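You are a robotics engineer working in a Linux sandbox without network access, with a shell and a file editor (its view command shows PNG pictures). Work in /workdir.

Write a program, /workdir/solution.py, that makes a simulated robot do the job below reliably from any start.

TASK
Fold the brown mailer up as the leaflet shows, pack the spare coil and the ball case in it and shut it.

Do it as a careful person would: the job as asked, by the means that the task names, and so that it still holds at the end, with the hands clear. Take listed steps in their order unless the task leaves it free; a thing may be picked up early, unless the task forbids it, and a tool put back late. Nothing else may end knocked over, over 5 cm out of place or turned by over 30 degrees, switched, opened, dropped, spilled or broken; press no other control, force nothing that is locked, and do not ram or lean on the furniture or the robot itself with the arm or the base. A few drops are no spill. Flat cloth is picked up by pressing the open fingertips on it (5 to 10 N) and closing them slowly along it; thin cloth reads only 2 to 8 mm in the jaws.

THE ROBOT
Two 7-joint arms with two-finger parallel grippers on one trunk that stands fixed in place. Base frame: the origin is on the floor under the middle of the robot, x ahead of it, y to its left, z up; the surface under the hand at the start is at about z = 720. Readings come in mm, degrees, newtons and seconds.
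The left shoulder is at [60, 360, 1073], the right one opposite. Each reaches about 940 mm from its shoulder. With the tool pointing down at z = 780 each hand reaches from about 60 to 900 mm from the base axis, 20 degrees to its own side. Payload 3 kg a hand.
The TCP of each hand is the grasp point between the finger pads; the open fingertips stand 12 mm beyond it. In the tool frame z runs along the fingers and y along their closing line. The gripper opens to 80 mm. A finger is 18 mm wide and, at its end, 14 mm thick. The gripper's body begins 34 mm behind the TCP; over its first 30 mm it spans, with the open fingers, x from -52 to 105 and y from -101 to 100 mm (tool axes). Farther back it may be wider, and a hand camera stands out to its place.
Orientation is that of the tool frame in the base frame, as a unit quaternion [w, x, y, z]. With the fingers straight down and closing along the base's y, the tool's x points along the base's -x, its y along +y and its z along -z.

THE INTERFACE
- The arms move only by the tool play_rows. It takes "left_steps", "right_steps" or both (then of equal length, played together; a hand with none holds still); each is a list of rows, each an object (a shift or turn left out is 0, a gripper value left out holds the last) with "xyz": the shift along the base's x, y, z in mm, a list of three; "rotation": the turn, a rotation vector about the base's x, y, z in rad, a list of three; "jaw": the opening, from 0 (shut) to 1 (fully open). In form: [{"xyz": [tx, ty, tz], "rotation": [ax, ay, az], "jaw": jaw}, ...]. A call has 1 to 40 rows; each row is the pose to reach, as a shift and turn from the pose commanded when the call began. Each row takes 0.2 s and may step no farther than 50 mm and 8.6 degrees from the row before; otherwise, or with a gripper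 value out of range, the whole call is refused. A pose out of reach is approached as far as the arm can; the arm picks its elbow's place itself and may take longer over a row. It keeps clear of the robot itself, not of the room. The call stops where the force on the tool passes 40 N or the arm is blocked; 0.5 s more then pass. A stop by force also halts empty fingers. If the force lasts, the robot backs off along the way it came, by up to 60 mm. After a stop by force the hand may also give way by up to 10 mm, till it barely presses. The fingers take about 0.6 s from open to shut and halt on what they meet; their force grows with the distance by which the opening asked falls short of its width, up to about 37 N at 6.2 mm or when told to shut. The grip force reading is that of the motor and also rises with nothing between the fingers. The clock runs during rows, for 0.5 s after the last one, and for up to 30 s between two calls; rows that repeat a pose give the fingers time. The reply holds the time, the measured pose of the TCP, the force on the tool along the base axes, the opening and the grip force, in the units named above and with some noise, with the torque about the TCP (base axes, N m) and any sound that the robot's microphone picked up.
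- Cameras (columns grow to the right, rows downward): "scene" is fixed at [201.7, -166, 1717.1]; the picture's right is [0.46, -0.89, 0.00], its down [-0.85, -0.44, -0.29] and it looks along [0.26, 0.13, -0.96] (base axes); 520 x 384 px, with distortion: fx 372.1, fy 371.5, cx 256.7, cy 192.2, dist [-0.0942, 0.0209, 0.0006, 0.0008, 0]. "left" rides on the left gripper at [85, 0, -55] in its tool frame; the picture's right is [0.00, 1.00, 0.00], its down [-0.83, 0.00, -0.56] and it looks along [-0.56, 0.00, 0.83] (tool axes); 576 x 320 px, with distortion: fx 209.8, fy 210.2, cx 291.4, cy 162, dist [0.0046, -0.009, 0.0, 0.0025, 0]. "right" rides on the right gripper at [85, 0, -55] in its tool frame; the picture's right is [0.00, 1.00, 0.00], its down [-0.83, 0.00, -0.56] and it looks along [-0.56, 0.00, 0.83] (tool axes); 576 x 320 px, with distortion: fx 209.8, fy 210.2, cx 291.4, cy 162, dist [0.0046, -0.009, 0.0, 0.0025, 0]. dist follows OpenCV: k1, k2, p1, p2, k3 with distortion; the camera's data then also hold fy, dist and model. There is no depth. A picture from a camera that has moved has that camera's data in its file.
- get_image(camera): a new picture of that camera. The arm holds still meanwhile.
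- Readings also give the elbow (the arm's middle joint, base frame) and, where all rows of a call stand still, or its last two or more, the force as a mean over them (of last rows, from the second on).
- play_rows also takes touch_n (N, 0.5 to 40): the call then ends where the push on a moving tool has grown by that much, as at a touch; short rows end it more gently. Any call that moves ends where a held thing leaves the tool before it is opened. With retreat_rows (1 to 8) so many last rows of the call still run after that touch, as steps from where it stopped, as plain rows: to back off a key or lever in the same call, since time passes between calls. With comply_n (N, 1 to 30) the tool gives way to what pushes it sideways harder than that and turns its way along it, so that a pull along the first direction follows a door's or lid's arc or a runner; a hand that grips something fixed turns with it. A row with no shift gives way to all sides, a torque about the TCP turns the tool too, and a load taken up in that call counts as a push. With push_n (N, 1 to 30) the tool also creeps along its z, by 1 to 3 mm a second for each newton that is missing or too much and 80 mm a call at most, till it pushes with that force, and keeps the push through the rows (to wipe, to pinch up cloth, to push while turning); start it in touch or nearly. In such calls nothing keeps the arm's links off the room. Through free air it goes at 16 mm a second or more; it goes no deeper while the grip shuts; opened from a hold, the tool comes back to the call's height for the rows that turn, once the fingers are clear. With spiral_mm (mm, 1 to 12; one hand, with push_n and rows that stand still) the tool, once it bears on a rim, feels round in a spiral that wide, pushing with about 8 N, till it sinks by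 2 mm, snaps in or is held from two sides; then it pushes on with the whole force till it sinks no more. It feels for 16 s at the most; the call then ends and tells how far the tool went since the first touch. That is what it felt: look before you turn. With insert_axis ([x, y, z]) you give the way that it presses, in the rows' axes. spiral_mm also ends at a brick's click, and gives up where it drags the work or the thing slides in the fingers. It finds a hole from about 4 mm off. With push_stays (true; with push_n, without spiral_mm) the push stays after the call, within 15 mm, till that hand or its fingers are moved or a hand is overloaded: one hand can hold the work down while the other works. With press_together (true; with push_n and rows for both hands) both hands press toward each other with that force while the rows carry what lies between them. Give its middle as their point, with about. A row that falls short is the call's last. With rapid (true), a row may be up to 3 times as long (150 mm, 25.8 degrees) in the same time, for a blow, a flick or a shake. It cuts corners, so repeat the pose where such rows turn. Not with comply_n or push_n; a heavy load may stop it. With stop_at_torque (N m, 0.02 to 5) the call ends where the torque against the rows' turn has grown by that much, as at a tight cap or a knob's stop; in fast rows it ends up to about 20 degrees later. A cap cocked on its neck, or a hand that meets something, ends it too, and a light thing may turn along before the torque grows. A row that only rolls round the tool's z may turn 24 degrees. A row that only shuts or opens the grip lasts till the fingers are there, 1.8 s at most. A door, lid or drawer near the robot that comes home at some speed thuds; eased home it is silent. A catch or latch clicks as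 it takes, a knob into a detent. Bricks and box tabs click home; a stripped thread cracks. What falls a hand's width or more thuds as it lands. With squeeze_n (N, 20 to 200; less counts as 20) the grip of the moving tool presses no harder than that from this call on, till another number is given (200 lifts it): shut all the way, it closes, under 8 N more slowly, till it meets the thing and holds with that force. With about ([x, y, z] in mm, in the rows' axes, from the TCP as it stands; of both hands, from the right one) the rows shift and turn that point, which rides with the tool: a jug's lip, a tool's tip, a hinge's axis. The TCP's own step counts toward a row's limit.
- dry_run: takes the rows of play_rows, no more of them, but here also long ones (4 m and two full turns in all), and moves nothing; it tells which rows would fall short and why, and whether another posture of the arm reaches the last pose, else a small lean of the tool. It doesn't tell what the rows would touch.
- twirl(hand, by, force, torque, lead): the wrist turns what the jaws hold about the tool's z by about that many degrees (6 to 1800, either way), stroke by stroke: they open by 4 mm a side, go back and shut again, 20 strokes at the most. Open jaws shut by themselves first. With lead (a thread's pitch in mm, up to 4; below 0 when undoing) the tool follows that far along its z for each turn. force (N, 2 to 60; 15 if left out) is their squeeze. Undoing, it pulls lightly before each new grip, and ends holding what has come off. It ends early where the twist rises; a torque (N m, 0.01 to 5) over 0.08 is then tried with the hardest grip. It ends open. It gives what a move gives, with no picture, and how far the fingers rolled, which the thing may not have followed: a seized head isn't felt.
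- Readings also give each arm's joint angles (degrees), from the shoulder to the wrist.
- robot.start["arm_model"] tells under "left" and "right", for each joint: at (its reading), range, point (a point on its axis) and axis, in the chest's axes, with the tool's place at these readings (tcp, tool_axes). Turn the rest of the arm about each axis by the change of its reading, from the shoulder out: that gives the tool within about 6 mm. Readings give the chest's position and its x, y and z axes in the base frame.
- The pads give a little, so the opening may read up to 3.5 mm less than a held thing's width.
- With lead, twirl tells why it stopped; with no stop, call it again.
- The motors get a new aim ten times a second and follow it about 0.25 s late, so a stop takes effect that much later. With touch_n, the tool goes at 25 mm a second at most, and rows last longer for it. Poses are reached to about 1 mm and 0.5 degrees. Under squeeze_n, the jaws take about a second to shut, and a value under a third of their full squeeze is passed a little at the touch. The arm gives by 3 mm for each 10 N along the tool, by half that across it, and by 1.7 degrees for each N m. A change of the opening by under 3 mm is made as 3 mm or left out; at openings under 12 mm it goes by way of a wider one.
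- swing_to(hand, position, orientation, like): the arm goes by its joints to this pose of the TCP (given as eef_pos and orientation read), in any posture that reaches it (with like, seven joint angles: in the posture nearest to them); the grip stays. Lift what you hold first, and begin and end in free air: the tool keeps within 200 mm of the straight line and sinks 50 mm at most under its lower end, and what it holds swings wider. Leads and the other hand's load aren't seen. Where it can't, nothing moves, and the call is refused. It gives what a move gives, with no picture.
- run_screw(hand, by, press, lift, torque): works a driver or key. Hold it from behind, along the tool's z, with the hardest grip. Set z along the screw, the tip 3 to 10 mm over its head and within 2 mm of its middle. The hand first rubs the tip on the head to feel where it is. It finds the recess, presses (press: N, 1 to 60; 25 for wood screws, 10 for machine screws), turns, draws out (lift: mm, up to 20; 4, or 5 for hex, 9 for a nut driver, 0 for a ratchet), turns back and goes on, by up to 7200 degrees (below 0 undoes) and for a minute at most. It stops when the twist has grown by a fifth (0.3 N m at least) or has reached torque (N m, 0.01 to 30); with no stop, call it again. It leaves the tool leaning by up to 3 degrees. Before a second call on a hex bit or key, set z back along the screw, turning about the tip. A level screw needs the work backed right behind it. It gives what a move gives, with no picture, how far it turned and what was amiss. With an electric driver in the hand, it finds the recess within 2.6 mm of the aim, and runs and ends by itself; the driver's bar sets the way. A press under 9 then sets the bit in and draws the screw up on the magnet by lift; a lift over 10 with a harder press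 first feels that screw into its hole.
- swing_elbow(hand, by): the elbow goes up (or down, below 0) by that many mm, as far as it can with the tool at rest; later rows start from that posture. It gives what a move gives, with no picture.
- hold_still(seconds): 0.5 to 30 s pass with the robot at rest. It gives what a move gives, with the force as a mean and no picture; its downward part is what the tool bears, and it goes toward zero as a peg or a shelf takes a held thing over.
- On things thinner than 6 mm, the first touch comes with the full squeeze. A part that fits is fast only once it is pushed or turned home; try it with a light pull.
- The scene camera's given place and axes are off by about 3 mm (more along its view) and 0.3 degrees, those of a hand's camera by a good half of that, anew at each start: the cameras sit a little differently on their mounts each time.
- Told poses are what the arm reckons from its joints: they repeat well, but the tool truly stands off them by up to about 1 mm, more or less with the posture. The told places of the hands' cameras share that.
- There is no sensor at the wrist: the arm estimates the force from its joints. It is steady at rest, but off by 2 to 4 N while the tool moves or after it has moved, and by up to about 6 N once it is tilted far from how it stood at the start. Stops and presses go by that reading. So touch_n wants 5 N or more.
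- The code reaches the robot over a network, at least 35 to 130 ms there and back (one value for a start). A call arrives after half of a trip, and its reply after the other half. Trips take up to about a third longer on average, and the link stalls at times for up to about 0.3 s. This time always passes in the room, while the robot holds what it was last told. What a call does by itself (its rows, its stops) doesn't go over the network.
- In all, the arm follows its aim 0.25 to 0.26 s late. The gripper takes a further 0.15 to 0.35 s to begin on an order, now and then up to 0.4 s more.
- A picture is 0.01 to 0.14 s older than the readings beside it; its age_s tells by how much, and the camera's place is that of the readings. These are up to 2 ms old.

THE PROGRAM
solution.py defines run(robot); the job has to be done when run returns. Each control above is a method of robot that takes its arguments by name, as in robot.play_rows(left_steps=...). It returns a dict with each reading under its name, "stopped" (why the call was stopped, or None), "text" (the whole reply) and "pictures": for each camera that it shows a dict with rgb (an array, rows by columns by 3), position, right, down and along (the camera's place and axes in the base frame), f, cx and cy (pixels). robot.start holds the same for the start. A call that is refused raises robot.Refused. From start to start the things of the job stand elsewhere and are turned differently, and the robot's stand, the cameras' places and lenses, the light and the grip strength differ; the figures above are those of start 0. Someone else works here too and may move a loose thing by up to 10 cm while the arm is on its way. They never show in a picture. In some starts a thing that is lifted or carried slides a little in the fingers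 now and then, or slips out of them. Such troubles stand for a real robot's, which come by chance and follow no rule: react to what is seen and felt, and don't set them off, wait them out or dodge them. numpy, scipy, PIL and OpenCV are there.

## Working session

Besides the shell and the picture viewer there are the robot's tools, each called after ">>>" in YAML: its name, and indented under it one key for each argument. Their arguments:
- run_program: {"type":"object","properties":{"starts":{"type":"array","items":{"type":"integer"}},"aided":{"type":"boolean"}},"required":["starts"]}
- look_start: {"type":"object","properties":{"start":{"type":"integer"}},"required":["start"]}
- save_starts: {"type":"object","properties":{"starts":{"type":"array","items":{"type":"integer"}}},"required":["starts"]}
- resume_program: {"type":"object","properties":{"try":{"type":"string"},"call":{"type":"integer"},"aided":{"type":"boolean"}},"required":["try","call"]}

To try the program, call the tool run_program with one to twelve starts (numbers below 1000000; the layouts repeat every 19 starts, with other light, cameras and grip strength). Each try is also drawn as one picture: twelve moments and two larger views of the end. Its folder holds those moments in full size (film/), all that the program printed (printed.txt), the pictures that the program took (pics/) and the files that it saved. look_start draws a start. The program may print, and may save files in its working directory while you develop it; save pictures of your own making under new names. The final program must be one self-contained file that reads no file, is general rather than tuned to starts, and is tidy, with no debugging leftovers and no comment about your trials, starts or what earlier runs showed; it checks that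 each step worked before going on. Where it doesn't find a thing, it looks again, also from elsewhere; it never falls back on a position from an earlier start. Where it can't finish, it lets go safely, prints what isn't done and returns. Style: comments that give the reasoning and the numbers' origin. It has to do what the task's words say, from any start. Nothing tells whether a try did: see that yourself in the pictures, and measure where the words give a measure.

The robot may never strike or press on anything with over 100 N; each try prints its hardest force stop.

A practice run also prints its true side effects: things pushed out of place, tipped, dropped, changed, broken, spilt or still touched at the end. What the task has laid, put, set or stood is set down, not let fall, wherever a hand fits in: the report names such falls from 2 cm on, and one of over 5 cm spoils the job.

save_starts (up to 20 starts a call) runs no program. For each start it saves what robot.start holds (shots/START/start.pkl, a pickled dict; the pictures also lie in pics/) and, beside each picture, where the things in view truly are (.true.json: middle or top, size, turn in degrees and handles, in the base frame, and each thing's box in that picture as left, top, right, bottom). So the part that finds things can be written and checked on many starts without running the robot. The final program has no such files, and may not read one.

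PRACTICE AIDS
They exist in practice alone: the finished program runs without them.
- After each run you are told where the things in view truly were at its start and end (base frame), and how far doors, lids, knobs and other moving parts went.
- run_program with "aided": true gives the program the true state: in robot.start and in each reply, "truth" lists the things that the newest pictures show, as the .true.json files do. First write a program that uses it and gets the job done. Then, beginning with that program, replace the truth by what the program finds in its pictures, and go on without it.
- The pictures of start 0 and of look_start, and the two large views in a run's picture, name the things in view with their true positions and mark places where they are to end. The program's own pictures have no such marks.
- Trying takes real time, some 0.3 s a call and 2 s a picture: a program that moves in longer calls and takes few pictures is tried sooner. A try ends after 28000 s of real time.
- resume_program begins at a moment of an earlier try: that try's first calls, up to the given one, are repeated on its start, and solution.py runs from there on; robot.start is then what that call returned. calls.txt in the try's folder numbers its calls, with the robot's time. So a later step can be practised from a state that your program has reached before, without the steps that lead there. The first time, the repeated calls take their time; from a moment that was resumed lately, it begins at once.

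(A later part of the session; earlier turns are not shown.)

View /workdir/m1.png

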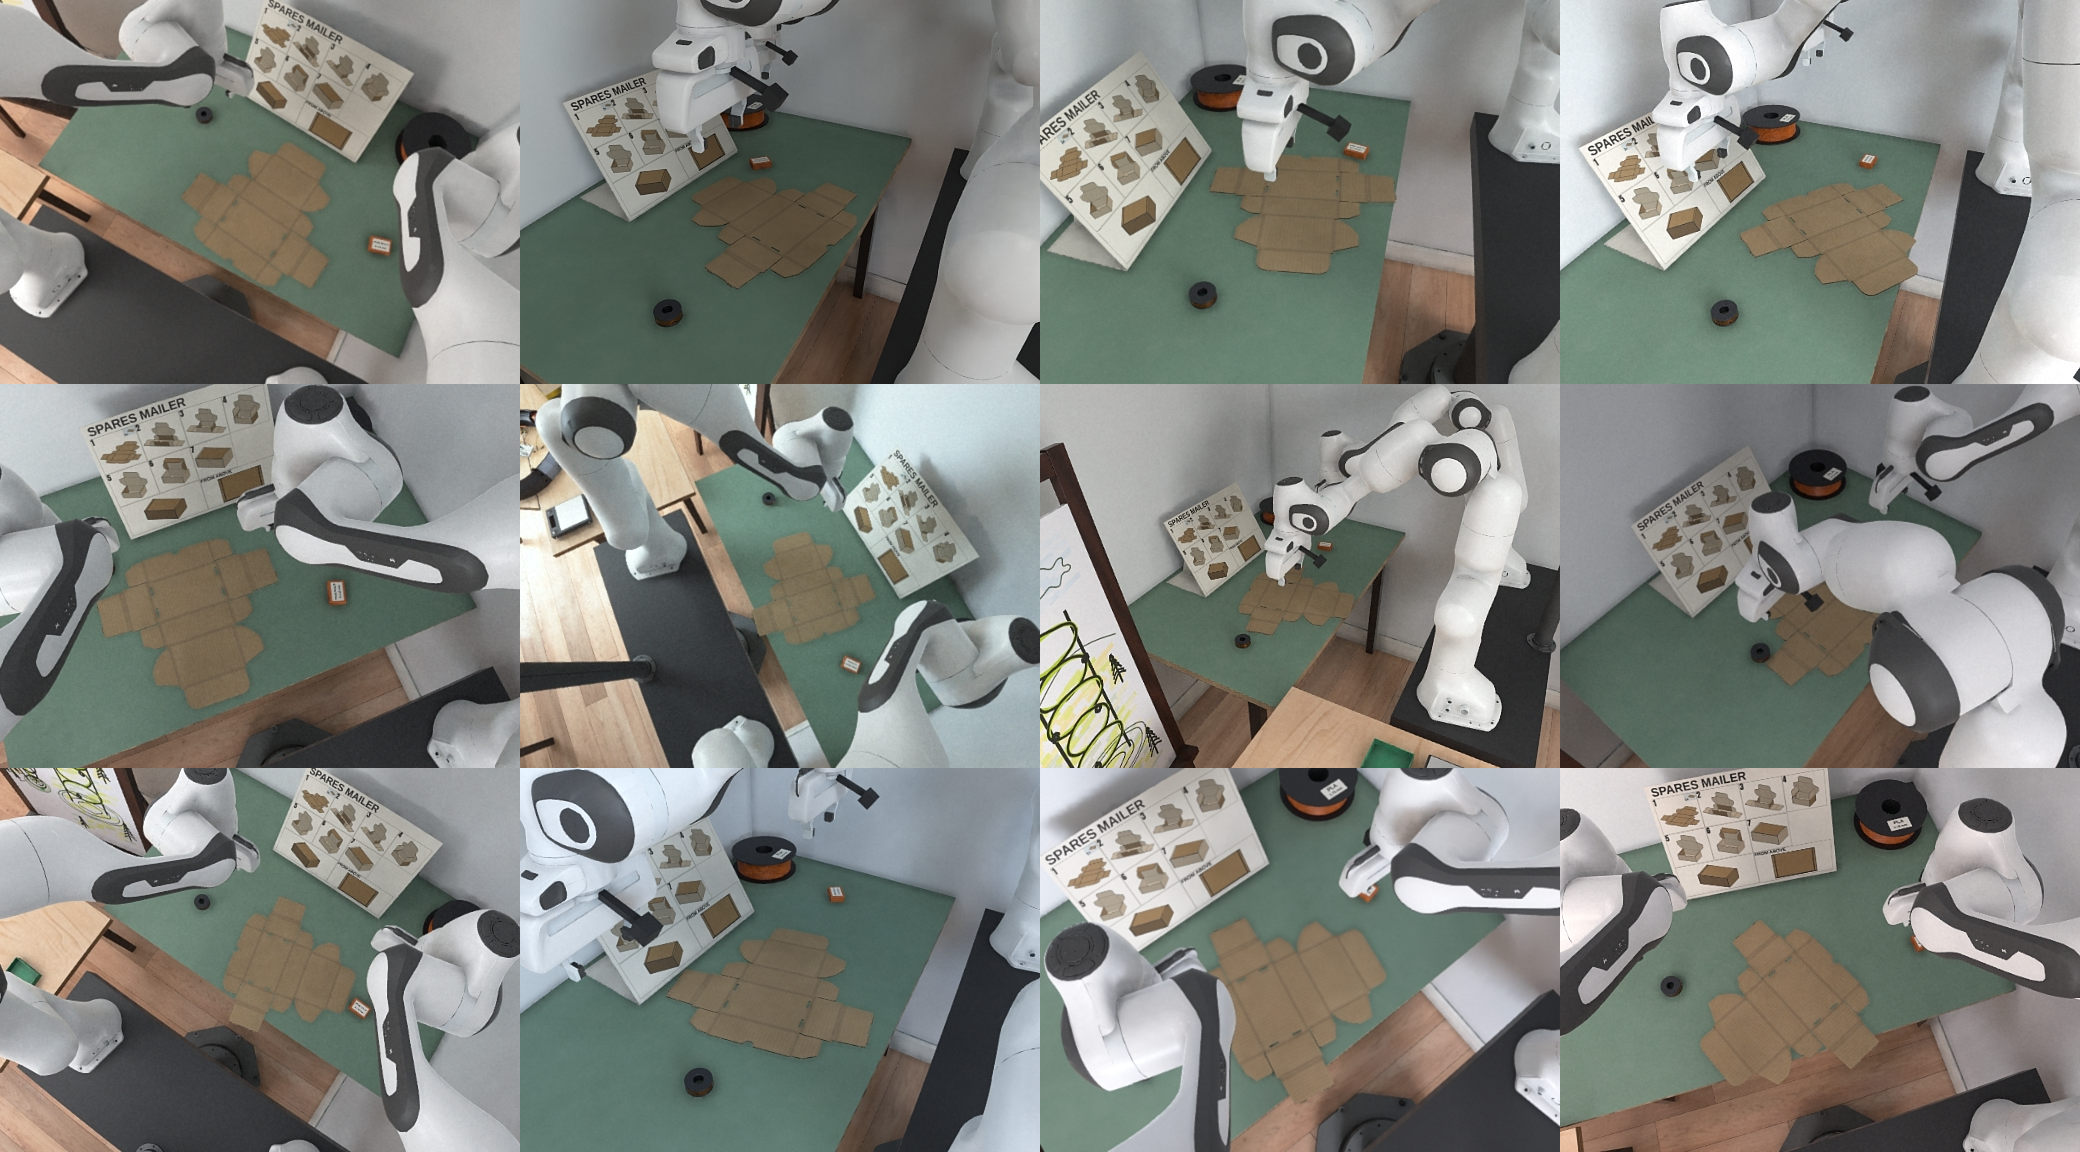

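View /workdir/a.png

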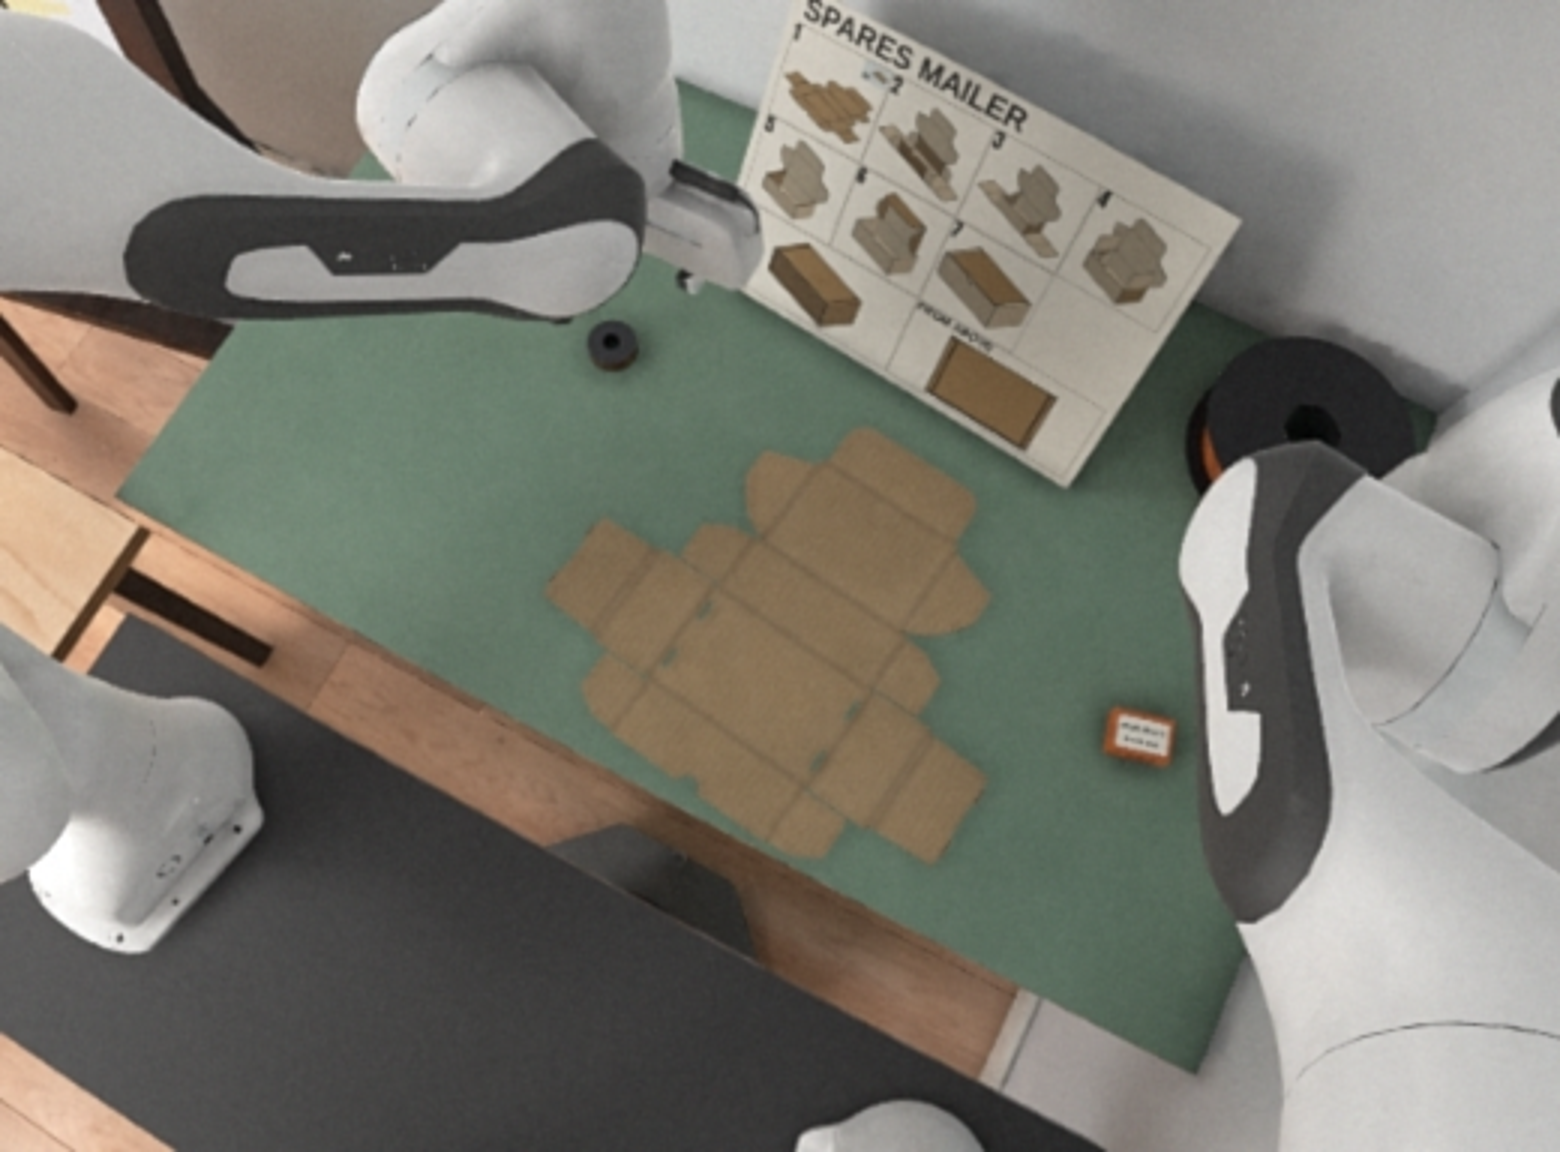

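```bash
cd /workdir; cat > geo.py <<'E'
import json, numpy as np, collections
acc=collections.defaultdict(list)
for i in range(19):
    T={}
    for c in ['scene','left','right']:
        for t in json.load(open(f'shots/{i}/pics/000_{c}.true.json'))['things']: T[t['name']]=t
    m=T['brown mailer']; c=np.array(m['centre']); 
    # refine the yaw from axes
    a=np.radians(m['yaw']); R=np.array([[np.cos(a),-np.sin(a),0],[np.sin(a),np.cos(a),0],[0,0,1]])
    for n,t in T.items():
        if n.startswith('brown mailer '):
            for k in ['centre','pivot','top']:
                if k in t: acc[n[13:],k].append(R.T@(np.array(t[k])-c))
            if 'handles' in t: acc[n[13:],'handle'].append(R.T@(np.array(t['handles'][0])-c))
            if 'axis' in t: acc[n[13:],'axis'].append(R.T@np.array(t['axis']))
            if 'shut_open' in t: acc[n[13:],'so'].append(t['shut_open']+[t['now']])
    print(i,m['centre'],m['yaw'],[ (n,t.get('centre'),t.get('yaw')) for n,t in T.items() if not n.startswith('brown') and n not in('spare coil','ball case')])
for k in sorted(acc): print(k,len(acc[k]),np.mean(acc[k],0).round(1),np.std(acc[k],0).round(1))
E
python3 geo.py
cat > solution.py <<'E'
import numpy as np
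from scipy.spatial.transform import Rotation as Rot
from PIL import Image
def R_of(q): return Rot.from_quat([q[1],q[2],q[3],q[0]]).as_matrix()
def run(robot):
    st=robot.start
    cmd={h:[np.array(st[h+'_eef_pos']),R_of(st[h+'_orientation'])] for h in('left','right')}
    def go(h,p,R,jaw=None):
        p0,R0=cmd[h]; d=np.array(p)-p0; rv=Rot.from_matrix(R@R0.T).as_rotvec()
        n=int(max(np.linalg.norm(d)/40,np.degrees(np.linalg.norm(rv))/7,1))+1
        rows=[{'xyz':list(d*k/n),'rotation':list(rv*k/n)} for k in range(1,n+1)]
        if jaw is not None:
            for r in rows: r['jaw']=jaw
        r=getattr(robot,'play_rows')(**{h+'_steps':rows}); cmd[h]=[np.array(p),R]
        print(r['text']); print(list(r.keys()), list(r['pictures'].keys()) if 'pictures' in r else None)
        return r
    R0=np.diag([-1.,1,-1])
    Ry=lambda a: Rot.from_euler('y',a,degrees=True).as_matrix()
    for y in (80,-10):
      for x,z in ((690,960),(650,900)):
        go('left',[x,y,z],R0)
        r=robot.get_image(camera='left')
    print(r['text'])
    go('left',[560,200,1000],R0)
    go('right',[650,-150,900],R0); robot.get_image(camera='right')
    go('right',[690,-150,960],R0); robot.get_image(camera='right')
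    go('right',[450,-60,950],Ry(34)@R0); robot.get_image(camera='right')
    go('right',[400,-140,800],Ry(20)@R0); robot.get_image(camera='right')
    go('right',[400,-200,780],Ry(0)@R0,0); robot.get_image(camera='right')
    robot.get_image(camera='scene')
E
```

```text
0 [381.0, -61.0, 721.0] -98.0 [('leaflet', [806.0, -38.0, 853.0], -97.0)]
1 [446.0, 64.0, 721.0] -103.0 [('leaflet', [861.0, 2.0, 853.0], -95.0)]
2 [567.0, -53.0, 721.0] 11.0 []
3 [471.0, -26.0, 721.0] 53.0 [('leaflet', [808.0, 69.0, 853.0], -94.0), ('filament spool', [820.0, -415.0, 752.0], -90.0)]
4 [593.0, 95.0, 721.0] 88.0 []
5 [447.0, -53.0, 721.0] -8.0 [('leaflet', [820.0, 39.0, 853.0], -89.0), ('filament spool', [820.0, -415.0, 752.0], -90.0)]
6 [710.0, 143.0, 721.0] 104.0 []
7 [521.0, 25.0, 721.0] -95.0 []
8 [508.0, 38.0, 721.0] -168.0 []
9 [504.0, 99.0, 721.0] -169.0 []
10 [530.0, 34.0, 721.0] 170.0 []
11 [504.0, -37.0, 721.0] 26.0 []
12 [412.0, 16.0, 721.0] -78.0 []
13 [593.0, 75.0, 721.0] -132.0 []
14 [573.0, 5.0, 721.0] -142.0 []
15 [491.0, 86.0, 721.0] -125.0 []
16 [635.0, -32.0, 721.0] 71.0 []
17 [377.0, 141.0, 721.0] -85.0 []
18 [485.0, 96.0, 721.0] 116.0 []
('back wall', 'axis') 18 [ 1. -0.  0.] [0. 0. 0.]
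('back wall', 'centre') 18 [ 0.  83.1  0. ] [0.6 0.4 0. ]
('back wall', 'pivot') 18 [ 0.2 52.4  0. ] [0.5 0.4 0. ]
('back wall', 'so') 18 [90.  0.  0.] [0. 0. 0.]
('front wall', 'axis') 11 [-1.  0.  0.] [0. 0. 0.]
('front wall', 'centre') 11 [ -0.  -82.7   0. ] [0.5 0.4 0. ]
('front wall', 'pivot') 11 [ -0.2 -52.5   0. ] [0.3 0.4 0. ]
('front wall', 'so') 11 [90.  0.  0.] [0. 0. 0.]
('inside', 'top') 19 [-0.1  3.9  2. ] [0.5 0.2 0. ]
('left back ear', 'axis') 14 [0. 1. 0.] [0. 0. 0.]
('left back ear', 'centre') 14 [-107.8   81.8    0. ] [0.5 0.7 0. ]
('left back ear', 'handle') 14 [-125.3   77.8    0. ] [0.4 0.8 0. ]
('left back ear', 'pivot') 14 [-84.8  83.8   0. ] [0.5 0.5 0. ]
('left back ear', 'so') 14 [90.  0.  0.] [0. 0. 0.]
('left front ear', 'axis') 15 [0. 1. 0.] [0. 0. 0.]
('left front ear', 'centre') 15 [-108.3  -81.7    0. ] [0.5 0.5 0. ]
('left front ear', 'handle') 15 [-125.5  -77.8    0. ] [0.6 0.6 0. ]
('left front ear', 'pivot') 15 [-85.1 -83.9   0. ] [0.5 0.6 0. ]
('left front ear', 'so') 15 [90.  0.  0.] [0. 0. 0.]
('left inner wall', 'axis') 12 [0. 1. 0.] [0. 0. 0.]
('left inner wall', 'centre') 12 [-1.862e+02  1.000e-01  0.000e+00] [0.4 1.  0. ]
('left inner wall', 'handle') 12 [-2.082e+02  1.000e-01  0.000e+00] [0.5 1.1 0. ]
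('left inner wall', 'pivot') 12 [-156.   -0.    0.] [0.5 0.8 0. ]
('left inner wall', 'so') 12 [90.  0.  0.] [0. 0. 0.]
('left lid wing', 'axis') 12 [0. 1. 0.] [0. 0. 0.]
('left lid wing', 'centre') 12 [-99.1 164.6   0. ] [0.7 0.7 0. ]
('left lid wing', 'handle') 12 [-120.9  174.8    0. ] [0.9 0.8 0. ]
('left lid wing', 'pivot') 12 [-77.  162.8   0. ] [0.8 0.5 0. ]
('left lid wing', 'so') 12 [90.  0.  0.] [0. 0. 0.]
('left outer wall', 'axis') 17 [0. 1. 0.] [0. 0. 0.]
('left outer wall', 'centre') 17 [-1.19e+02  1.00e-01  0.00e+00] [0.4 0.7 0. ]
('left outer wall', 'pivot') 17 [-88.4   0.1   0. ] [0.4 0.5 0. ]
('left outer wall', 'so') 17 [90.  0.  0.] [0. 0. 0.]
('left wall top', 'axis') 15 [0. 1. 0.] [0. 0. 0.]
('left wall top', 'centre') 15 [-152.7    0.     0. ] [0.4 0.8 0. ]
('left wall top', 'pivot') 15 [-149.5    0.2    0. ] [0.3 0.9 0. ]
('left wall top', 'so') 15 [90.  0.  0.] [0. 0. 0.]
('lid', 'axis') 16 [ 1. -0.  0.] [0. 0. 0.]
('lid', 'centre') 16 [ -0.  164.5   0. ] [0.9 0.4 0. ]
('lid', 'pivot') 16 [-1.000e-01  1.134e+02  0.000e+00] [0.6 0.4 0. ]
('lid', 'so') 16 [90.  0.  0.] [0. 0. 0.]
('right back ear', 'axis') 15 [-0. -1.  0.] [0. 0. 0.]
('right back ear', 'centre') 15 [108.1  81.3   0. ] [0.5 0.6 0. ]
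('right back ear', 'handle') 15 [125.5  77.6   0. ] [0.6 0.7 0. ]
('right back ear', 'pivot') 15 [85.  83.6  0. ] [0.5 0.5 0. ]
('right back ear', 'so') 15 [90.  0.  0.] [0. 0. 0.]
('right front ear', 'axis') 10 [-0. -1.  0.] [0. 0. 0.]
('right front ear', 'centre') 10 [107.8 -81.7   0. ] [0.5 0.7 0. ]
('right front ear', 'handle') 10 [125.1 -77.9   0. ] [0.6 0.7 0. ]
('right front ear', 'pivot') 10 [ 84.8 -83.8   0. ] [0.6 0.8 0. ]
('right front ear', 'so') 10 [90.  0.  0.] [0. 0. 0.]
('right inner wall', 'axis') 12 [-0. -1.  0.] [0. 0. 0.]
('right inner wall', 'centre') 12 [ 1.861e+02 -1.000e-01  0.000e+00] [0.5 1.  0. ]
('right inner wall', 'handle') 12 [ 2.085e+02 -1.000e-01  0.000e+00] [0.5 1.1 0. ]
('right inner wall', 'pivot') 12 [ 1.56e+02 -1.00e-01  0.00e+00] [0.4 0.8 0. ]
('right inner wall', 'so') 12 [90.  0.  0.] [0. 0. 0.]
('right lid wing', 'axis') 16 [-0. -1.  0.] [0. 0. 0.]
('right lid wing', 'centre') 16 [ 99.2 164.5   0. ] [0.9 0.5 0. ]
('right lid wing', 'handle') 16 [121.  174.8   0. ] [1.  0.7 0. ]
('right lid wing', 'pivot') 16 [ 77.2 162.8   0. ] [0.9 0.5 0. ]
('right lid wing', 'so') 16 [90.  0.  0.] [0. 0. 0.]
('right outer wall', 'axis') 12 [-0. -1.  0.] [0. 0. 0.]
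('right outer wall', 'centre') 12 [119.1  -0.3   0. ] [0.4 0.7 0. ]
('right outer wall', 'pivot') 12 [88.3 -0.2  0. ] [0.4 0.6 0. ]
('right outer wall', 'so') 12 [90.  0.  0.] [0. 0. 0.]
('right wall top', 'axis') 13 [-0. -1.  0.] [0. 0. 0.]
('right wall top', 'centre') 13 [152.8  -0.4   0. ] [0.4 0.7 0. ]
('right wall top', 'pivot') 13 [149.2  -0.5   0. ] [0.6 0.8 0. ]
('right wall top', 'so') 13 [90.  0.  0.] [0. 0. 0.]
('tuck flap', 'axis') 12 [ 1. -0.  0.] [0. 0. 0.]
('tuck flap', 'centre') 12 [-2.000e-01  2.421e+02  0.000e+00] [1.2 0.4 0. ]
('tuck flap', 'handle') 12 [-2.000e-01  2.612e+02  0.000e+00] [1.2 0.4 0. ]
('tuck flap', 'pivot') 12 [ -0.3 215.    0. ] [1.  0.3 0. ]
('tuck flap', 'so') 12 [90.  0.  0.] [0. 0. 0.]
```

>>> run_program:
  starts: [0]
  aided: true

```text
start 0: the program ran to its end; ended at 15 s after 20 calls; force stops 0; side effects: none; picture: runs/002_start0/film.png
truly, at the start (base frame, mm): brown mailer middle [381.0, -61.0, 721.0], turned -98.0 degrees; spare coil middle [616.0, 228.0, 729.0], turned 70.0 degrees; brown mailer inside top [385.0, -62.0, 723.0], turned -98.0 degrees; ball case middle [493.0, -387.0, 729.0], turned -76.0 degrees; brown mailer left lid wing middle [557.0, 15.0, 721.0], turned to 0.0 degrees (shut 90.0, open 0.0); brown mailer left back ear middle [476.0, 35.0, 721.0], turned to 0.0 degrees (shut 90.0, open 0.0); brown mailer left inner wall middle [405.0, 123.0, 721.0], turned to 0.0 degrees (shut 90.0, open 0.0); brown mailer left wall top middle [401.0, 90.0, 721.0], turned to 0.0 degrees (shut 90.0, open 0.0); brown mailer left outer wall middle [396.0, 57.0, 721.0], turned to -0.0 degrees (shut 90.0, open 0.0); leaflet middle [806.0, -38.0, 853.0], turned -97.0 degrees; brown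 mailer lid middle [544.0, -83.0, 721.0], turned to -0.0 degrees (shut 90.0, open 0.0); brown mailer back wall middle [463.0, -72.0, 721.0], turned to -0.0 degrees (shut 90.0, open 0.0); brown mailer right lid wing middle [531.0, -181.0, 721.0], turned to 0.0 degrees (shut 90.0, open 0.0); brown mailer tuck flap middle [621.0, -93.0, 721.0], turned to -0.0 degrees (shut 90.0, open 0.0); brown mailer right inner wall middle [356.0, -246.0, 721.0], turned to 0.0 degrees (shut 90.0, open 0.0); brown mailer right back ear middle [447.0, -179.0, 721.0], turned to 0.0 degrees (shut 90.0, open 0.0)
truly, at the end (base frame, mm): brown mailer middle [381.0, -61.0, 721.0], turned -98.0 degrees; spare coil middle [616.0, 228.0, 729.0], turned 70.0 degrees; brown mailer inside top [385.0, -62.0, 723.0], turned -98.0 degrees; ball case middle [493.0, -387.0, 729.0], turned -76.0 degrees; brown mailer right outer wall middle [365.0, -179.0, 721.0], turned to -0.0 degrees (shut 90.0, open 0.0); brown mailer right wall top middle [361.0, -213.0, 721.0], turned to 0.0 degrees (shut 90.0, open 0.0); brown mailer right back ear middle [447.0, -179.0, 721.0], turned to 0.0 degrees (shut 90.0, open 0.0); brown mailer right inner wall middle [356.0, -246.0, 721.0], turned to 0.0 degrees (shut 90.0, open 0.0); brown mailer right front ear middle [286.0, -158.0, 721.0], turned to -0.0 degrees (shut 90.0, open 0.0); brown mailer right lid wing middle [531.0, -181.0, 721.0], turned to 0.0 degrees (shut 90.0, open 0.0); brown mailer back wall middle [463.0, -72.0, 721.0], turned to -0.0 degrees (shut 90.0, open 0.0); brown mailer front wall middle [299.0, -51.0, 721.0], turned to 0.0 degrees (shut 90.0, open 0.0); brown mailer lid middle [544.0, -83.0, 721.0], turned to -0.0 degrees (shut 90.0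, open 0.0); brown mailer tuck flap middle [621.0, -93.0, 721.0], turned to -0.0 degrees (shut 90.0, open 0.0); brown mailer left back ear middle [476.0, 35.0, 721.0], turned to 0.0 degrees (shut 90.0, open 0.0); brown mailer left outer wall middle [396.0, 57.0, 721.0], turned to -0.0 degrees (shut 90.0, open 0.0)
truly, parts that move: brown mailer left lid wing turns from 90 (shut) to 0 (open) degrees: 0 at the start, 0 to 0 on the way, 0 at the end; brown mailer left back ear turns from 90 (shut) to 0 (open) degrees: 0 at the start, 0 to 0 on the way, 0 at the end; brown mailer left inner wall turns from 90 (shut) to 0 (open) degrees: 0 at the start, 0 to 0 on the way, 0 at the end; brown mailer left wall top turns from 90 (shut) to 0 (open) degrees: 0 at the start, 0 to 0 on the way, 0 at the end; brown mailer left outer wall turns from 90 (shut) to 0 (open) degrees: -0 at the start, -0 to -0 on the way, -0 at the end; brown mailer lid turns from 90 (shut) to 0 (open) degrees: -0 at the start, -0 to -0 on the way, -0 at the end; brown mailer back wall turns from 90 (shut) to 0 (open) degrees: -0 at the start, -0 to -0 on the way, -0 at the end; brown mailer right lid wing turns from 90 (shut) to 0 (open) degrees: 0 at the start, 0 to 0 on the way, 0 at the end
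t position', 'chest axes', 'truth', 'pictures'] []
clock: 13.7
left_eef_pos: [559.4, 199.8, 1000.0]
left_orientation: [0.0, 0.0, 1.0, 0.0]
left_wrist_force: [0.3, 1.0, 1.0]
left_torque: [-0.25, 0.07, -0.03]
left_gripper_width: 80.0
left_finger_force: 0.0
left_joint angles: [14.9, 1.0, 2.9, 128.5, -0.1, 50.5, 17.8]
left_elbow: [143.9, 333.0, 1388.1]
right_eef_pos: [399.5, -139.9, 799.7]
right_orientation: [-0.174, 0.001, 0.985, 0.002]
right_wrist_force: [-1.0, -0.1, 0.7]
right_torque: [0.02, -0.12, -0.1]
right_gripper_width: 80.0
right_finger_force: 0.1
right_joint angles: [13.9, 17.2, 15.3, 142.7, 8.6, 38.4, 21.8]
right_elbow: [219.0, -298.0, 1351.0]
right joints allow a turn about the tool's z of: [100.0, -280.0]
chest position: [0.2, 0.0, 1072.9]
chest axes: [[1.0, 0.0, 0.0], [0.0, 1.0, -0.0001], [0.0, 0.0001, 1.0]]
['stopped', 'text', 'clock', 'left_eef_pos', 'left_orientation', 'left_wrist_force', 'left_torque', 'left_gripper_width', 'left_finger_force', 'left_joint angles', 'left_elbow', 'right_eef_pos', 'right_orientation', 'right_wrist_force', 'right_torque', 'right_gripper_width', 'right_finger_force', 'right_joint angles', 'right_elbow', "right joints allow a turn about the tool's z of", 'chest position', 'chest axes', 'truth', 'pictures'] []
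clock: 14.9
left_eef_pos: [559.4, 199.9, 1000.0]
left_orientation: [0.0, 0.0, 1.0, 0.0]
left_wrist_force: [0.9, 1.1, 1.0]
left_torque: [-0.13, 0.1, 0.07]
left_gripper_width: 80.0
left_finger_force: 0.1
left_joint angles: [14.9, 1.0, 2.9, 128.5, -0.1, 50.5, 17.8]
left_elbow: [143.9, 333.0, 1388.1]
right_eef_pos: [400.0, -199.1, 779.9]
right_orientation: [0.001, 0.0, 1.0, -0.001]
right_wrist_force: [-0.6, 0.5, 0.0]
right_torque: [-0.07, -0.21, 0.01]
right_gripper_width: 0.0
right_finger_force: 28.4
right_joint angles: [20.7, 14.7, 3.0, 158.4, -6.9, 7.0, 30.4]
right_elbow: [208.0, -300.0, 1358.0]
right joints allow a turn about the tool's z of: [140.0, -280.0]
chest position: [0.1, 0.2, 1072.9]
chest axes: [[1.0, -0.0001, 0.0001], [0.0001, 1.0, -0.0003], [-0.0001, 0.0003, 1.0]]
['stopped', 'text', 'clock', 'left_eef_pos', 'left_orientation', 'left_wrist_force', 'left_torque', 'left_gripper_width', 'left_finger_force', 'left_joint angles', 'left_elbow', 'right_eef_pos', 'right_orientation', 'right_wrist_force', 'right_torque', 'right_gripper_width', 'right_finger_force', 'right_joint angles', 'right_elbow', "right joints allow a turn about the tool's z of", 'chest position', 'chest axes', 'truth', 'pictures'] []
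```

```bash
cd /workdir; ls runs/002_start0 runs/002_start0/pics runs/002_start0/film; cat runs/002_start0/calls.txt | head -30; python3 -c "
from PIL import Image
import glob
fs=sorted(glob.glob('runs/002_start0/pics/*.png'))
print(fs)
fs=[f for f in fs if '000_' not in f and 'scene' not in f]
W=Image.new('RGB',(576*3,320*3))
for i,f in enumerate(fs[:9]):
    W.paste(Image.open(f).rotate(180),(576*(i%3),320*(i//3)))
W.save('m1.png')
"
```

```text
runs/002_start0:
calls.txt
film
film.png
pics
printed.txt
solution.py

runs/002_start0/film:
00_0s.png
01_0s.png
02_7s.png
03_7s.png
04_7s.png
05_12s.png
06_12s.png
07_15s.png
08_15s.png
09_15s.png
10_15s.png
11_15s.png

runs/002_start0/pics:
000_left.json
000_left.png
000_right.json
000_right.png
000_scene.json
000_scene.png
002_left.json
002_left.png
004_left.json
004_left.png
006_left.json
006_left.png
008_left.json
008_left.png
012_right.json
012_right.png
014_right.json
014_right.png
017_right.json
017_right.png
019_right.json
019_right.png
021_right.json
021_right.png
022_scene.json
022_scene.png
1 1.4 s play_rows
2 1.4 s get_image
3 2.5 s play_rows
4 2.6 s get_image
5 3.8 s play_rows
6 3.8 s get_image
7 4.8 s play_rows
8 4.8 s get_image
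9 6.8 s play_rows
10 9.0 s play_rows
11 9.0 s get_image
12 10.0 s play_rows
13 10.1 s get_image
14 12.0 s play_rows
15 12.1 s get_image
16 13.7 s play_rows
17 13.7 s get_image
18 14.9 s play_rows
19 14.9 s get_image
20 15.0 s get_image
['runs/002_start0/pics/000_left.png', 'runs/002_start0/pics/000_right.png', 'runs/002_start0/pics/000_scene.png', 'runs/002_start0/pics/002_left.png', 'runs/002_start0/pics/004_left.png', 'runs/002_start0/pics/006_left.png', 'runs/002_start0/pics/008_left.png', 'runs/002_start0/pics/012_right.png', 'runs/002_start0/pics/014_right.png', 'runs/002_start0/pics/017_right.png', 'runs/002_start0/pics/019_right.png', 'runs/002_start0/pics/021_right.png', 'runs/002_start0/pics/022_scene.png']
```

View /workdir/m1.png

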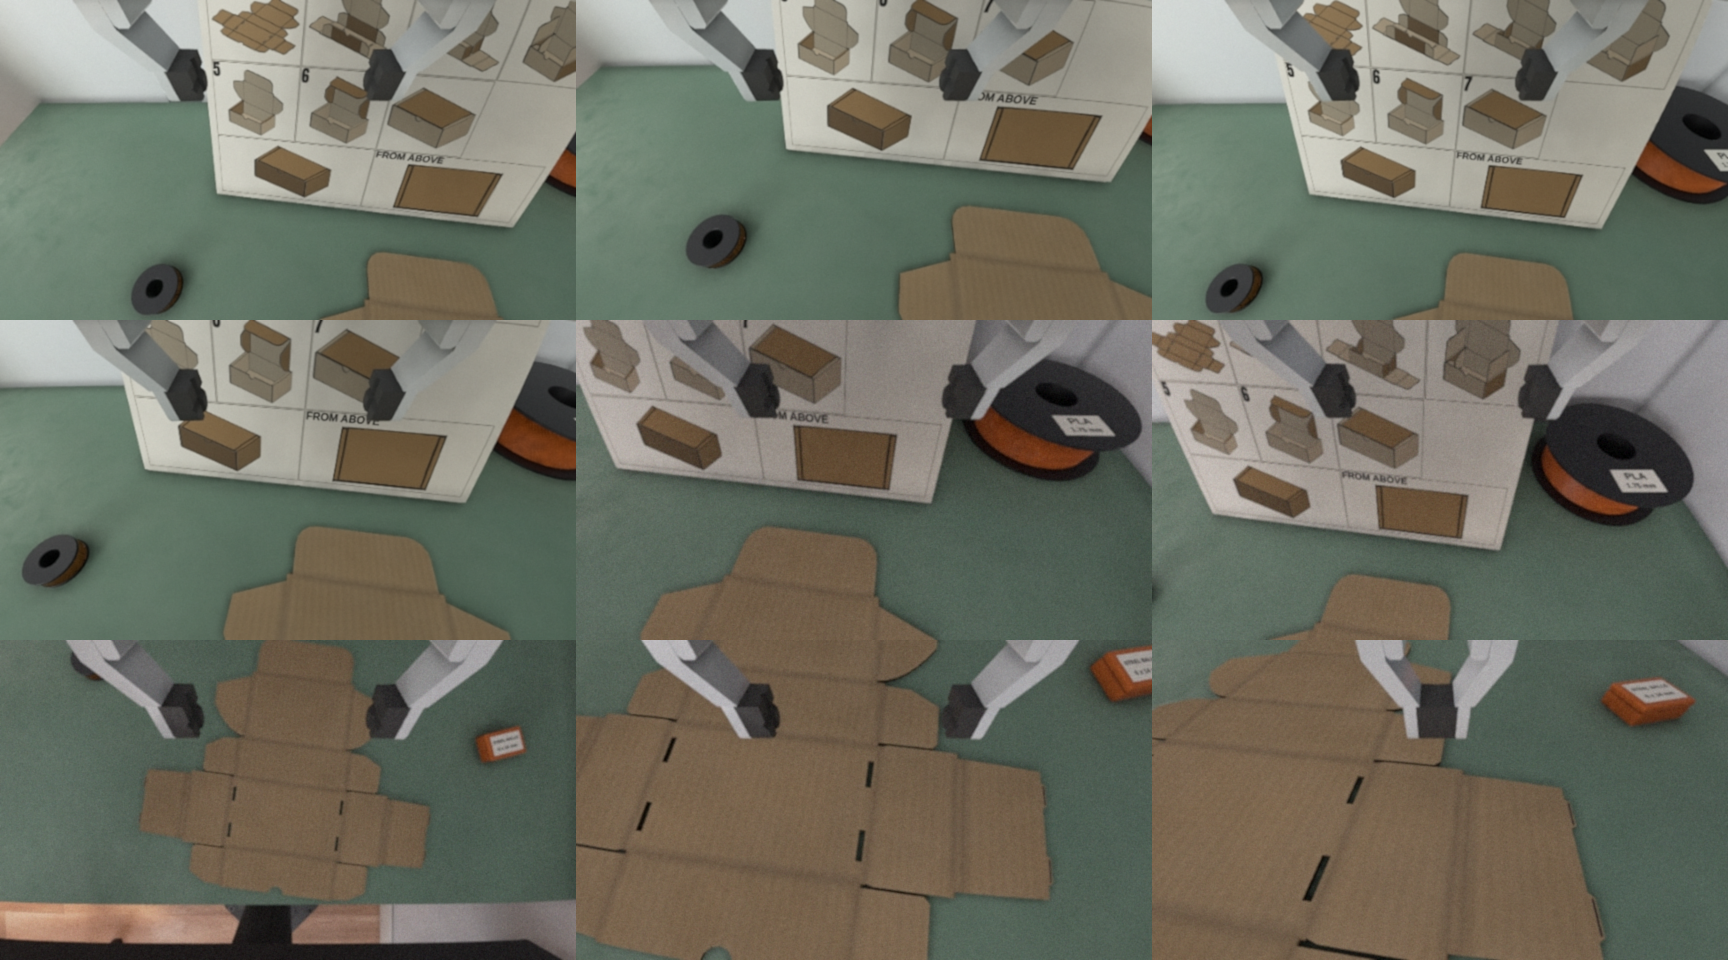

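View /workdir/runs/002_start0/film.png

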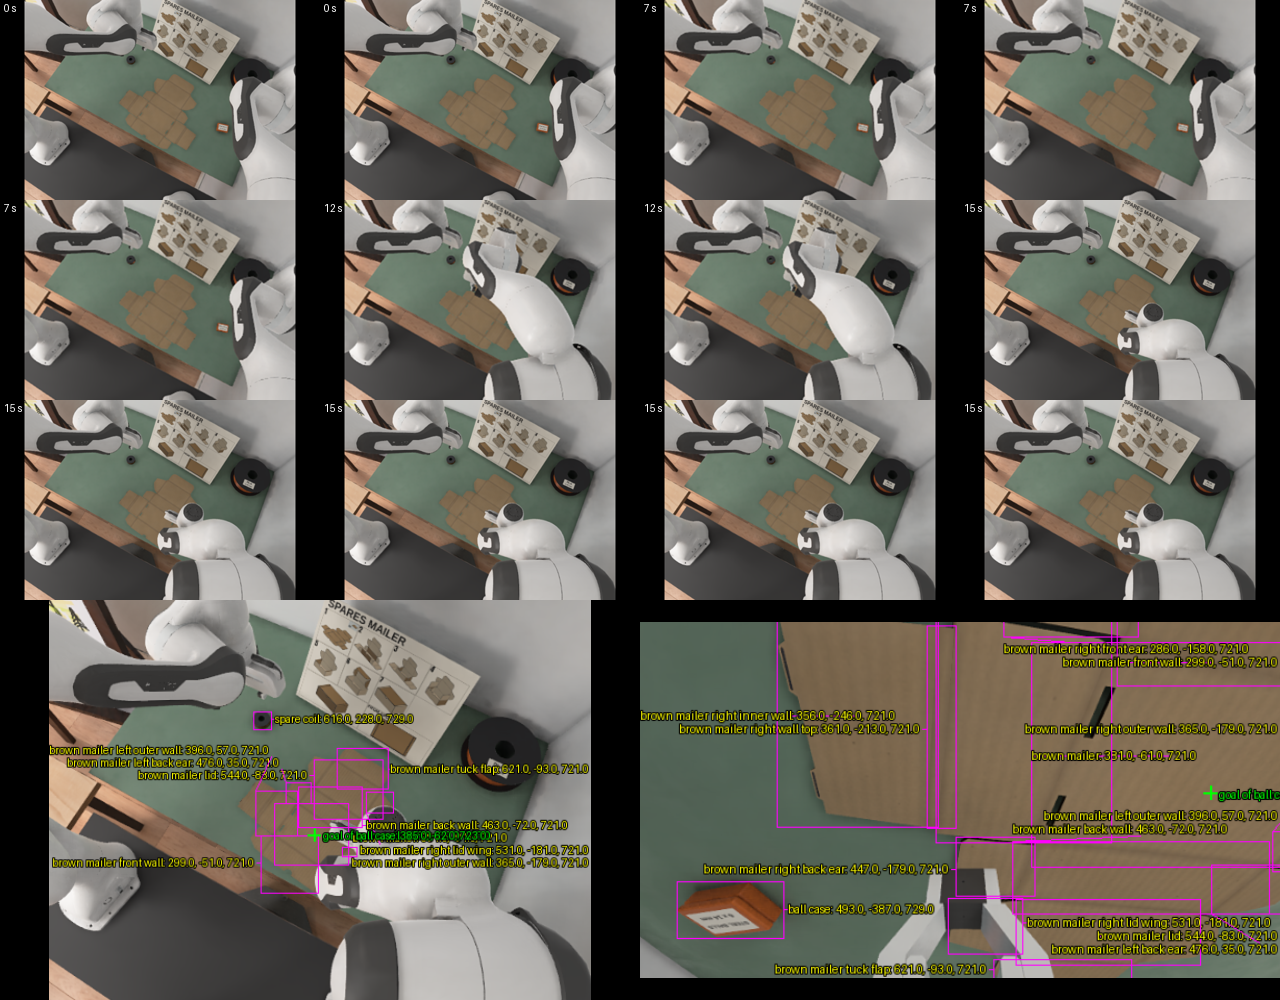

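```bash
cd /workdir; cat > solution.py <<'E'
import numpy as np
from scipy.spatial.transform import Rotation as Rot
from PIL import Image
def R_of(q): return Rot.from_quat([q[1],q[2],q[3],q[0]]).as_matrix()
def run(robot):
    st=robot.start
    cmd={h:[np.array(st[h+'_eef_pos']),R_of(st[h+'_orientation'])] for h in('left','right')}
    def go(h,p,R,jaw=None):
        p0,R0=cmd[h]; d=np.array(p)-p0; rv=Rot.from_matrix(R@R0.T).as_rotvec()
        n=int(max(np.linalg.norm(d)/40,np.degrees(np.linalg.norm(rv))/7,1))+1
        rows=[{'xyz':list(d*k/n),'rotation':list(rv*k/n)} for k in range(1,n+1)]
        if jaw is not None:
            for r in rows: r['jaw']=jaw
        r=getattr(robot,'play_rows')(**{h+'_steps':rows}); cmd[h]=[np.array(p),R]
        print(h,p,r[h+'_eef_pos'],r['stopped'])
        return r
    R0=np.diag([-1.,1,-1])
    Ry=lambda a: Rot.from_euler('y',a,degrees=True).as_matrix()
    Rz=lambda a: Rot.from_euler('z',a,degrees=True).as_matrix()
    Rx=lambda a: Rot.from_euler('x',a,degrees=True).as_matrix()
    for y in (90,-10,-110):
      for x,z in ((790,1010),(750,950)):
        go('left',[x,y,z],Rz(-7)@Ry(-20)@R0,1)
        r=robot.get_image(camera='left')
    go('left',[560,200,1000],R0)
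    go('left',[500,130,1000],Rz(-90)@Ry(-56)@R0)
    go('right',[500,-130,960],R0,0); robot.get_image(camera='left')
    go('right',[500,-130,960],Rz(-90)@R0,0); robot.get_image(camera='left')
    go('right',[500,-130,960],Rz(-90)@R0,1); robot.hold_still(seconds=1); robot.get_image(camera='left')
    go('right',[500,-30,980],Rz(-90)@R0,0); robot.hold_still(seconds=1); robot.get_image(camera='left')
    go('right',[500,-30,980],Rz(-90)@R0,1); robot.hold_still(seconds=1); robot.get_image(camera='left')
    go('right',[500,-130,960],Rz(-90)@R0,0)
    go('right',[500,-130,960],R0,0)
    go('right',[500,-30,980],R0,0); robot.get_image(camera='left')
E
```

```text
(no output)
```

>>> run_program:
  starts: [0]
  aided: true

```text
start 0: the program ran to its end; ended at 40 s after 31 calls; force stops 0; side effects: none; picture: runs/003_start0/film.png
truly, at the start (base frame, mm): brown mailer middle [381.0, -61.0, 721.0], turned -98.0 degrees; spare coil middle [616.0, 228.0, 729.0], turned 70.0 degrees; brown mailer inside top [385.0, -62.0, 723.0], turned -98.0 degrees; ball case middle [493.0, -387.0, 729.0], turned -76.0 degrees; brown mailer left lid wing middle [557.0, 15.0, 721.0], turned to 0.0 degrees (shut 90.0, open 0.0); brown mailer left back ear middle [476.0, 35.0, 721.0], turned to 0.0 degrees (shut 90.0, open 0.0); brown mailer left inner wall middle [405.0, 123.0, 721.0], turned to 0.0 degrees (shut 90.0, open 0.0); brown mailer left wall top middle [401.0, 90.0, 721.0], turned to 0.0 degrees (shut 90.0, open 0.0); brown mailer left outer wall middle [396.0, 57.0, 721.0], turned to -0.0 degrees (shut 90.0, open 0.0); leaflet middle [806.0, -38.0, 853.0], turned -97.0 degrees; brown mailer lid middle [544.0, -83.0, 721.0], turned to -0.0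 degrees (shut 90.0, open 0.0); brown mailer back wall middle [463.0, -72.0, 721.0], turned to -0.0 degrees (shut 90.0, open 0.0); brown mailer right lid wing middle [531.0, -181.0, 721.0], turned to 0.0 degrees (shut 90.0, open 0.0); brown mailer tuck flap middle [621.0, -93.0, 721.0], turned to -0.0 degrees (shut 90.0, open 0.0); brown mailer right inner wall middle [356.0, -246.0, 721.0], turned to 0.0 degrees (shut 90.0, open 0.0); brown mailer right back ear middle [447.0, -179.0, 721.0], turned to 0.0 degrees (shut 90.0, open 0.0)
truly, at the end (base frame, mm): brown mailer middle [381.0, -61.0, 721.0], turned -98.0 degrees; spare coil middle [616.0, 228.0, 729.0], turned 70.0 degrees; brown mailer inside top [385.0, -62.0, 723.0], turned -98.0 degrees; ball case middle [493.0, -387.0, 729.0], turned -76.0 degrees; brown mailer back wall middle [463.0, -72.0, 721.0], turned to -0.0 degrees (shut 90.0, open 0.0); brown mailer left back ear middle [476.0, 35.0, 721.0], turned to 0.0 degrees (shut 90.0, open 0.0); brown mailer lid middle [544.0, -83.0, 721.0], turned to -0.0 degrees (shut 90.0, open 0.0); brown mailer left lid wing middle [557.0, 15.0, 721.0], turned to 0.0 degrees (shut 90.0, open 0.0); brown mailer left inner wall middle [405.0, 123.0, 721.0], turned to 0.0 degrees (shut 90.0, open 0.0); brown mailer left outer wall middle [396.0, 57.0, 721.0], turned to -0.0 degrees (shut 90.0, open 0.0); brown mailer tuck flap middle [621.0, -93.0, 721.0], turned to -0.0 degrees (shut 90.0, open 0.0); brown mailer left wall top middle [401.0, 90.0, 721.0], turned to 0.0 degrees (shut 90.0, open 0.0); brown mailer right lid wing middle [531.0, -181.0, 721.0], turned to 0.0 degrees (shut 90.0, open 0.0); brown mailer right back ear middle [447.0, -179.0, 721.0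], turned to 0.0 degrees (shut 90.0, open 0.0); brown mailer right outer wall middle [365.0, -179.0, 721.0], turned to -0.0 degrees (shut 90.0, open 0.0); brown mailer front wall middle [299.0, -51.0, 721.0], turned to 0.0 degrees (shut 90.0, open 0.0)
truly, parts that move: brown mailer left lid wing turns from 90 (shut) to 0 (open) degrees: 0 at the start, 0 to 0 on the way, 0 at the end; brown mailer left back ear turns from 90 (shut) to 0 (open) degrees: 0 at the start, 0 to 0 on the way, 0 at the end; brown mailer left inner wall turns from 90 (shut) to 0 (open) degrees: 0 at the start, 0 to 0 on the way, 0 at the end; brown mailer left wall top turns from 90 (shut) to 0 (open) degrees: 0 at the start, 0 to 0 on the way, 0 at the end; brown mailer left outer wall turns from 90 (shut) to 0 (open) degrees: -0 at the start, -0 to -0 on the way, -0 at the end; brown mailer lid turns from 90 (shut) to 0 (open) degrees: -0 at the start, -0 to -0 on the way, -0 at the end; brown mailer back wall turns from 90 (shut) to 0 (open) degrees: -0 at the start, -0 to -0 on the way, -0 at the end; brown mailer right lid wing turns from 90 (shut) to 0 (open) degrees: 0 at the start, 0 to 0 on the way, 0 at the end
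left [790, 90, 1010] [789.4, 89.6, 1009.7] None
left [750, 90, 950] [749.1, 89.7, 950.3] None
left [790, -10, 1010] [789.8, -10.1, 1009.9] None
left [750, -10, 950] [750.1, -9.6, 950.3] None
left [790, -110, 1010] [785.0, -100.8, 1004.3] None
left [750, -110, 950] [745.4, -100.3, 944.8] None
left [560, 200, 1000] [556.5, 208.3, 995.0] None
left [500, 130, 1000] [495.8, 138.6, 995.0] None
right [500, -130, 960] [499.7, -129.9, 959.5] None
right [500, -130, 960] [500.2, -130.2, 960.1] None
right [500, -130, 960] [500.2, -130.2, 960.1] None
right [500, -30, 980] [499.7, -29.7, 979.8] None
right [500, -30, 980] [499.9, -29.8, 979.9] None
right [500, -130, 960] [499.5, -130.0, 959.5] None
right [500, -130, 960] [500.0, -130.2, 960.0] None
right [500, -30, 980] [500.1, -30.3, 979.0] None
```

```bash
cd /workdir; cat > mont.py <<'E'
import sys,glob
from PIL import Image, ImageDraw
def mont(fs,out,cols=3,scale=1,rot=True):
    w,h=int(576*scale),int(384*scale) if any('scene' in f for f in fs) else int(320*scale)
    W=Image.new('RGB',(w*cols,h*((len(fs)+cols-1)//cols)))
    for i,f in enumerate(fs):
        im=Image.open(f).convert('RGB')
        if rot and 'scene' not in f and 'film' not in f: im=im.rotate(180)
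        if scale!=1: im=im.resize((int(im.width*scale),int(im.height*scale)),Image.BICUBIC)
        ImageDraw.Draw(im).text((3,3),f.split('/')[-1],fill=(255,255,0))
        W.paste(im,(w*(i%cols),h*(i//cols)))
    W.save(out)
if __name__=='__main__':
    d=sorted(glob.glob('runs/*'))[-1] if sys.argv[1]=='last' else glob.glob('runs/%s*'%sys.argv[1])[0]
    fs=[f for f in sorted(glob.glob(d+'/pics/*.png')) if '/000_' not in f]
    a,b=(int(sys.argv[2]),int(sys.argv[3])) if len(sys.argv)>3 else (0,len(fs))
    cols=int(sys.argv[4]) if len(sys.argv)>4 else 3
    sc=float(sys.argv[5]) if len(sys.argv)>5 else 1
    print(d,len(fs)); mont(fs[a:b],sys.argv[6] if len(sys.argv)>6 else 'm1.png',cols,sc)
E
python3 mont.py last 0 6 2 1.7; python3 mont.py last 6 12 2 1.5 m2.png
```

```text
runs/003_start0 12
runs/003_start0 12
```

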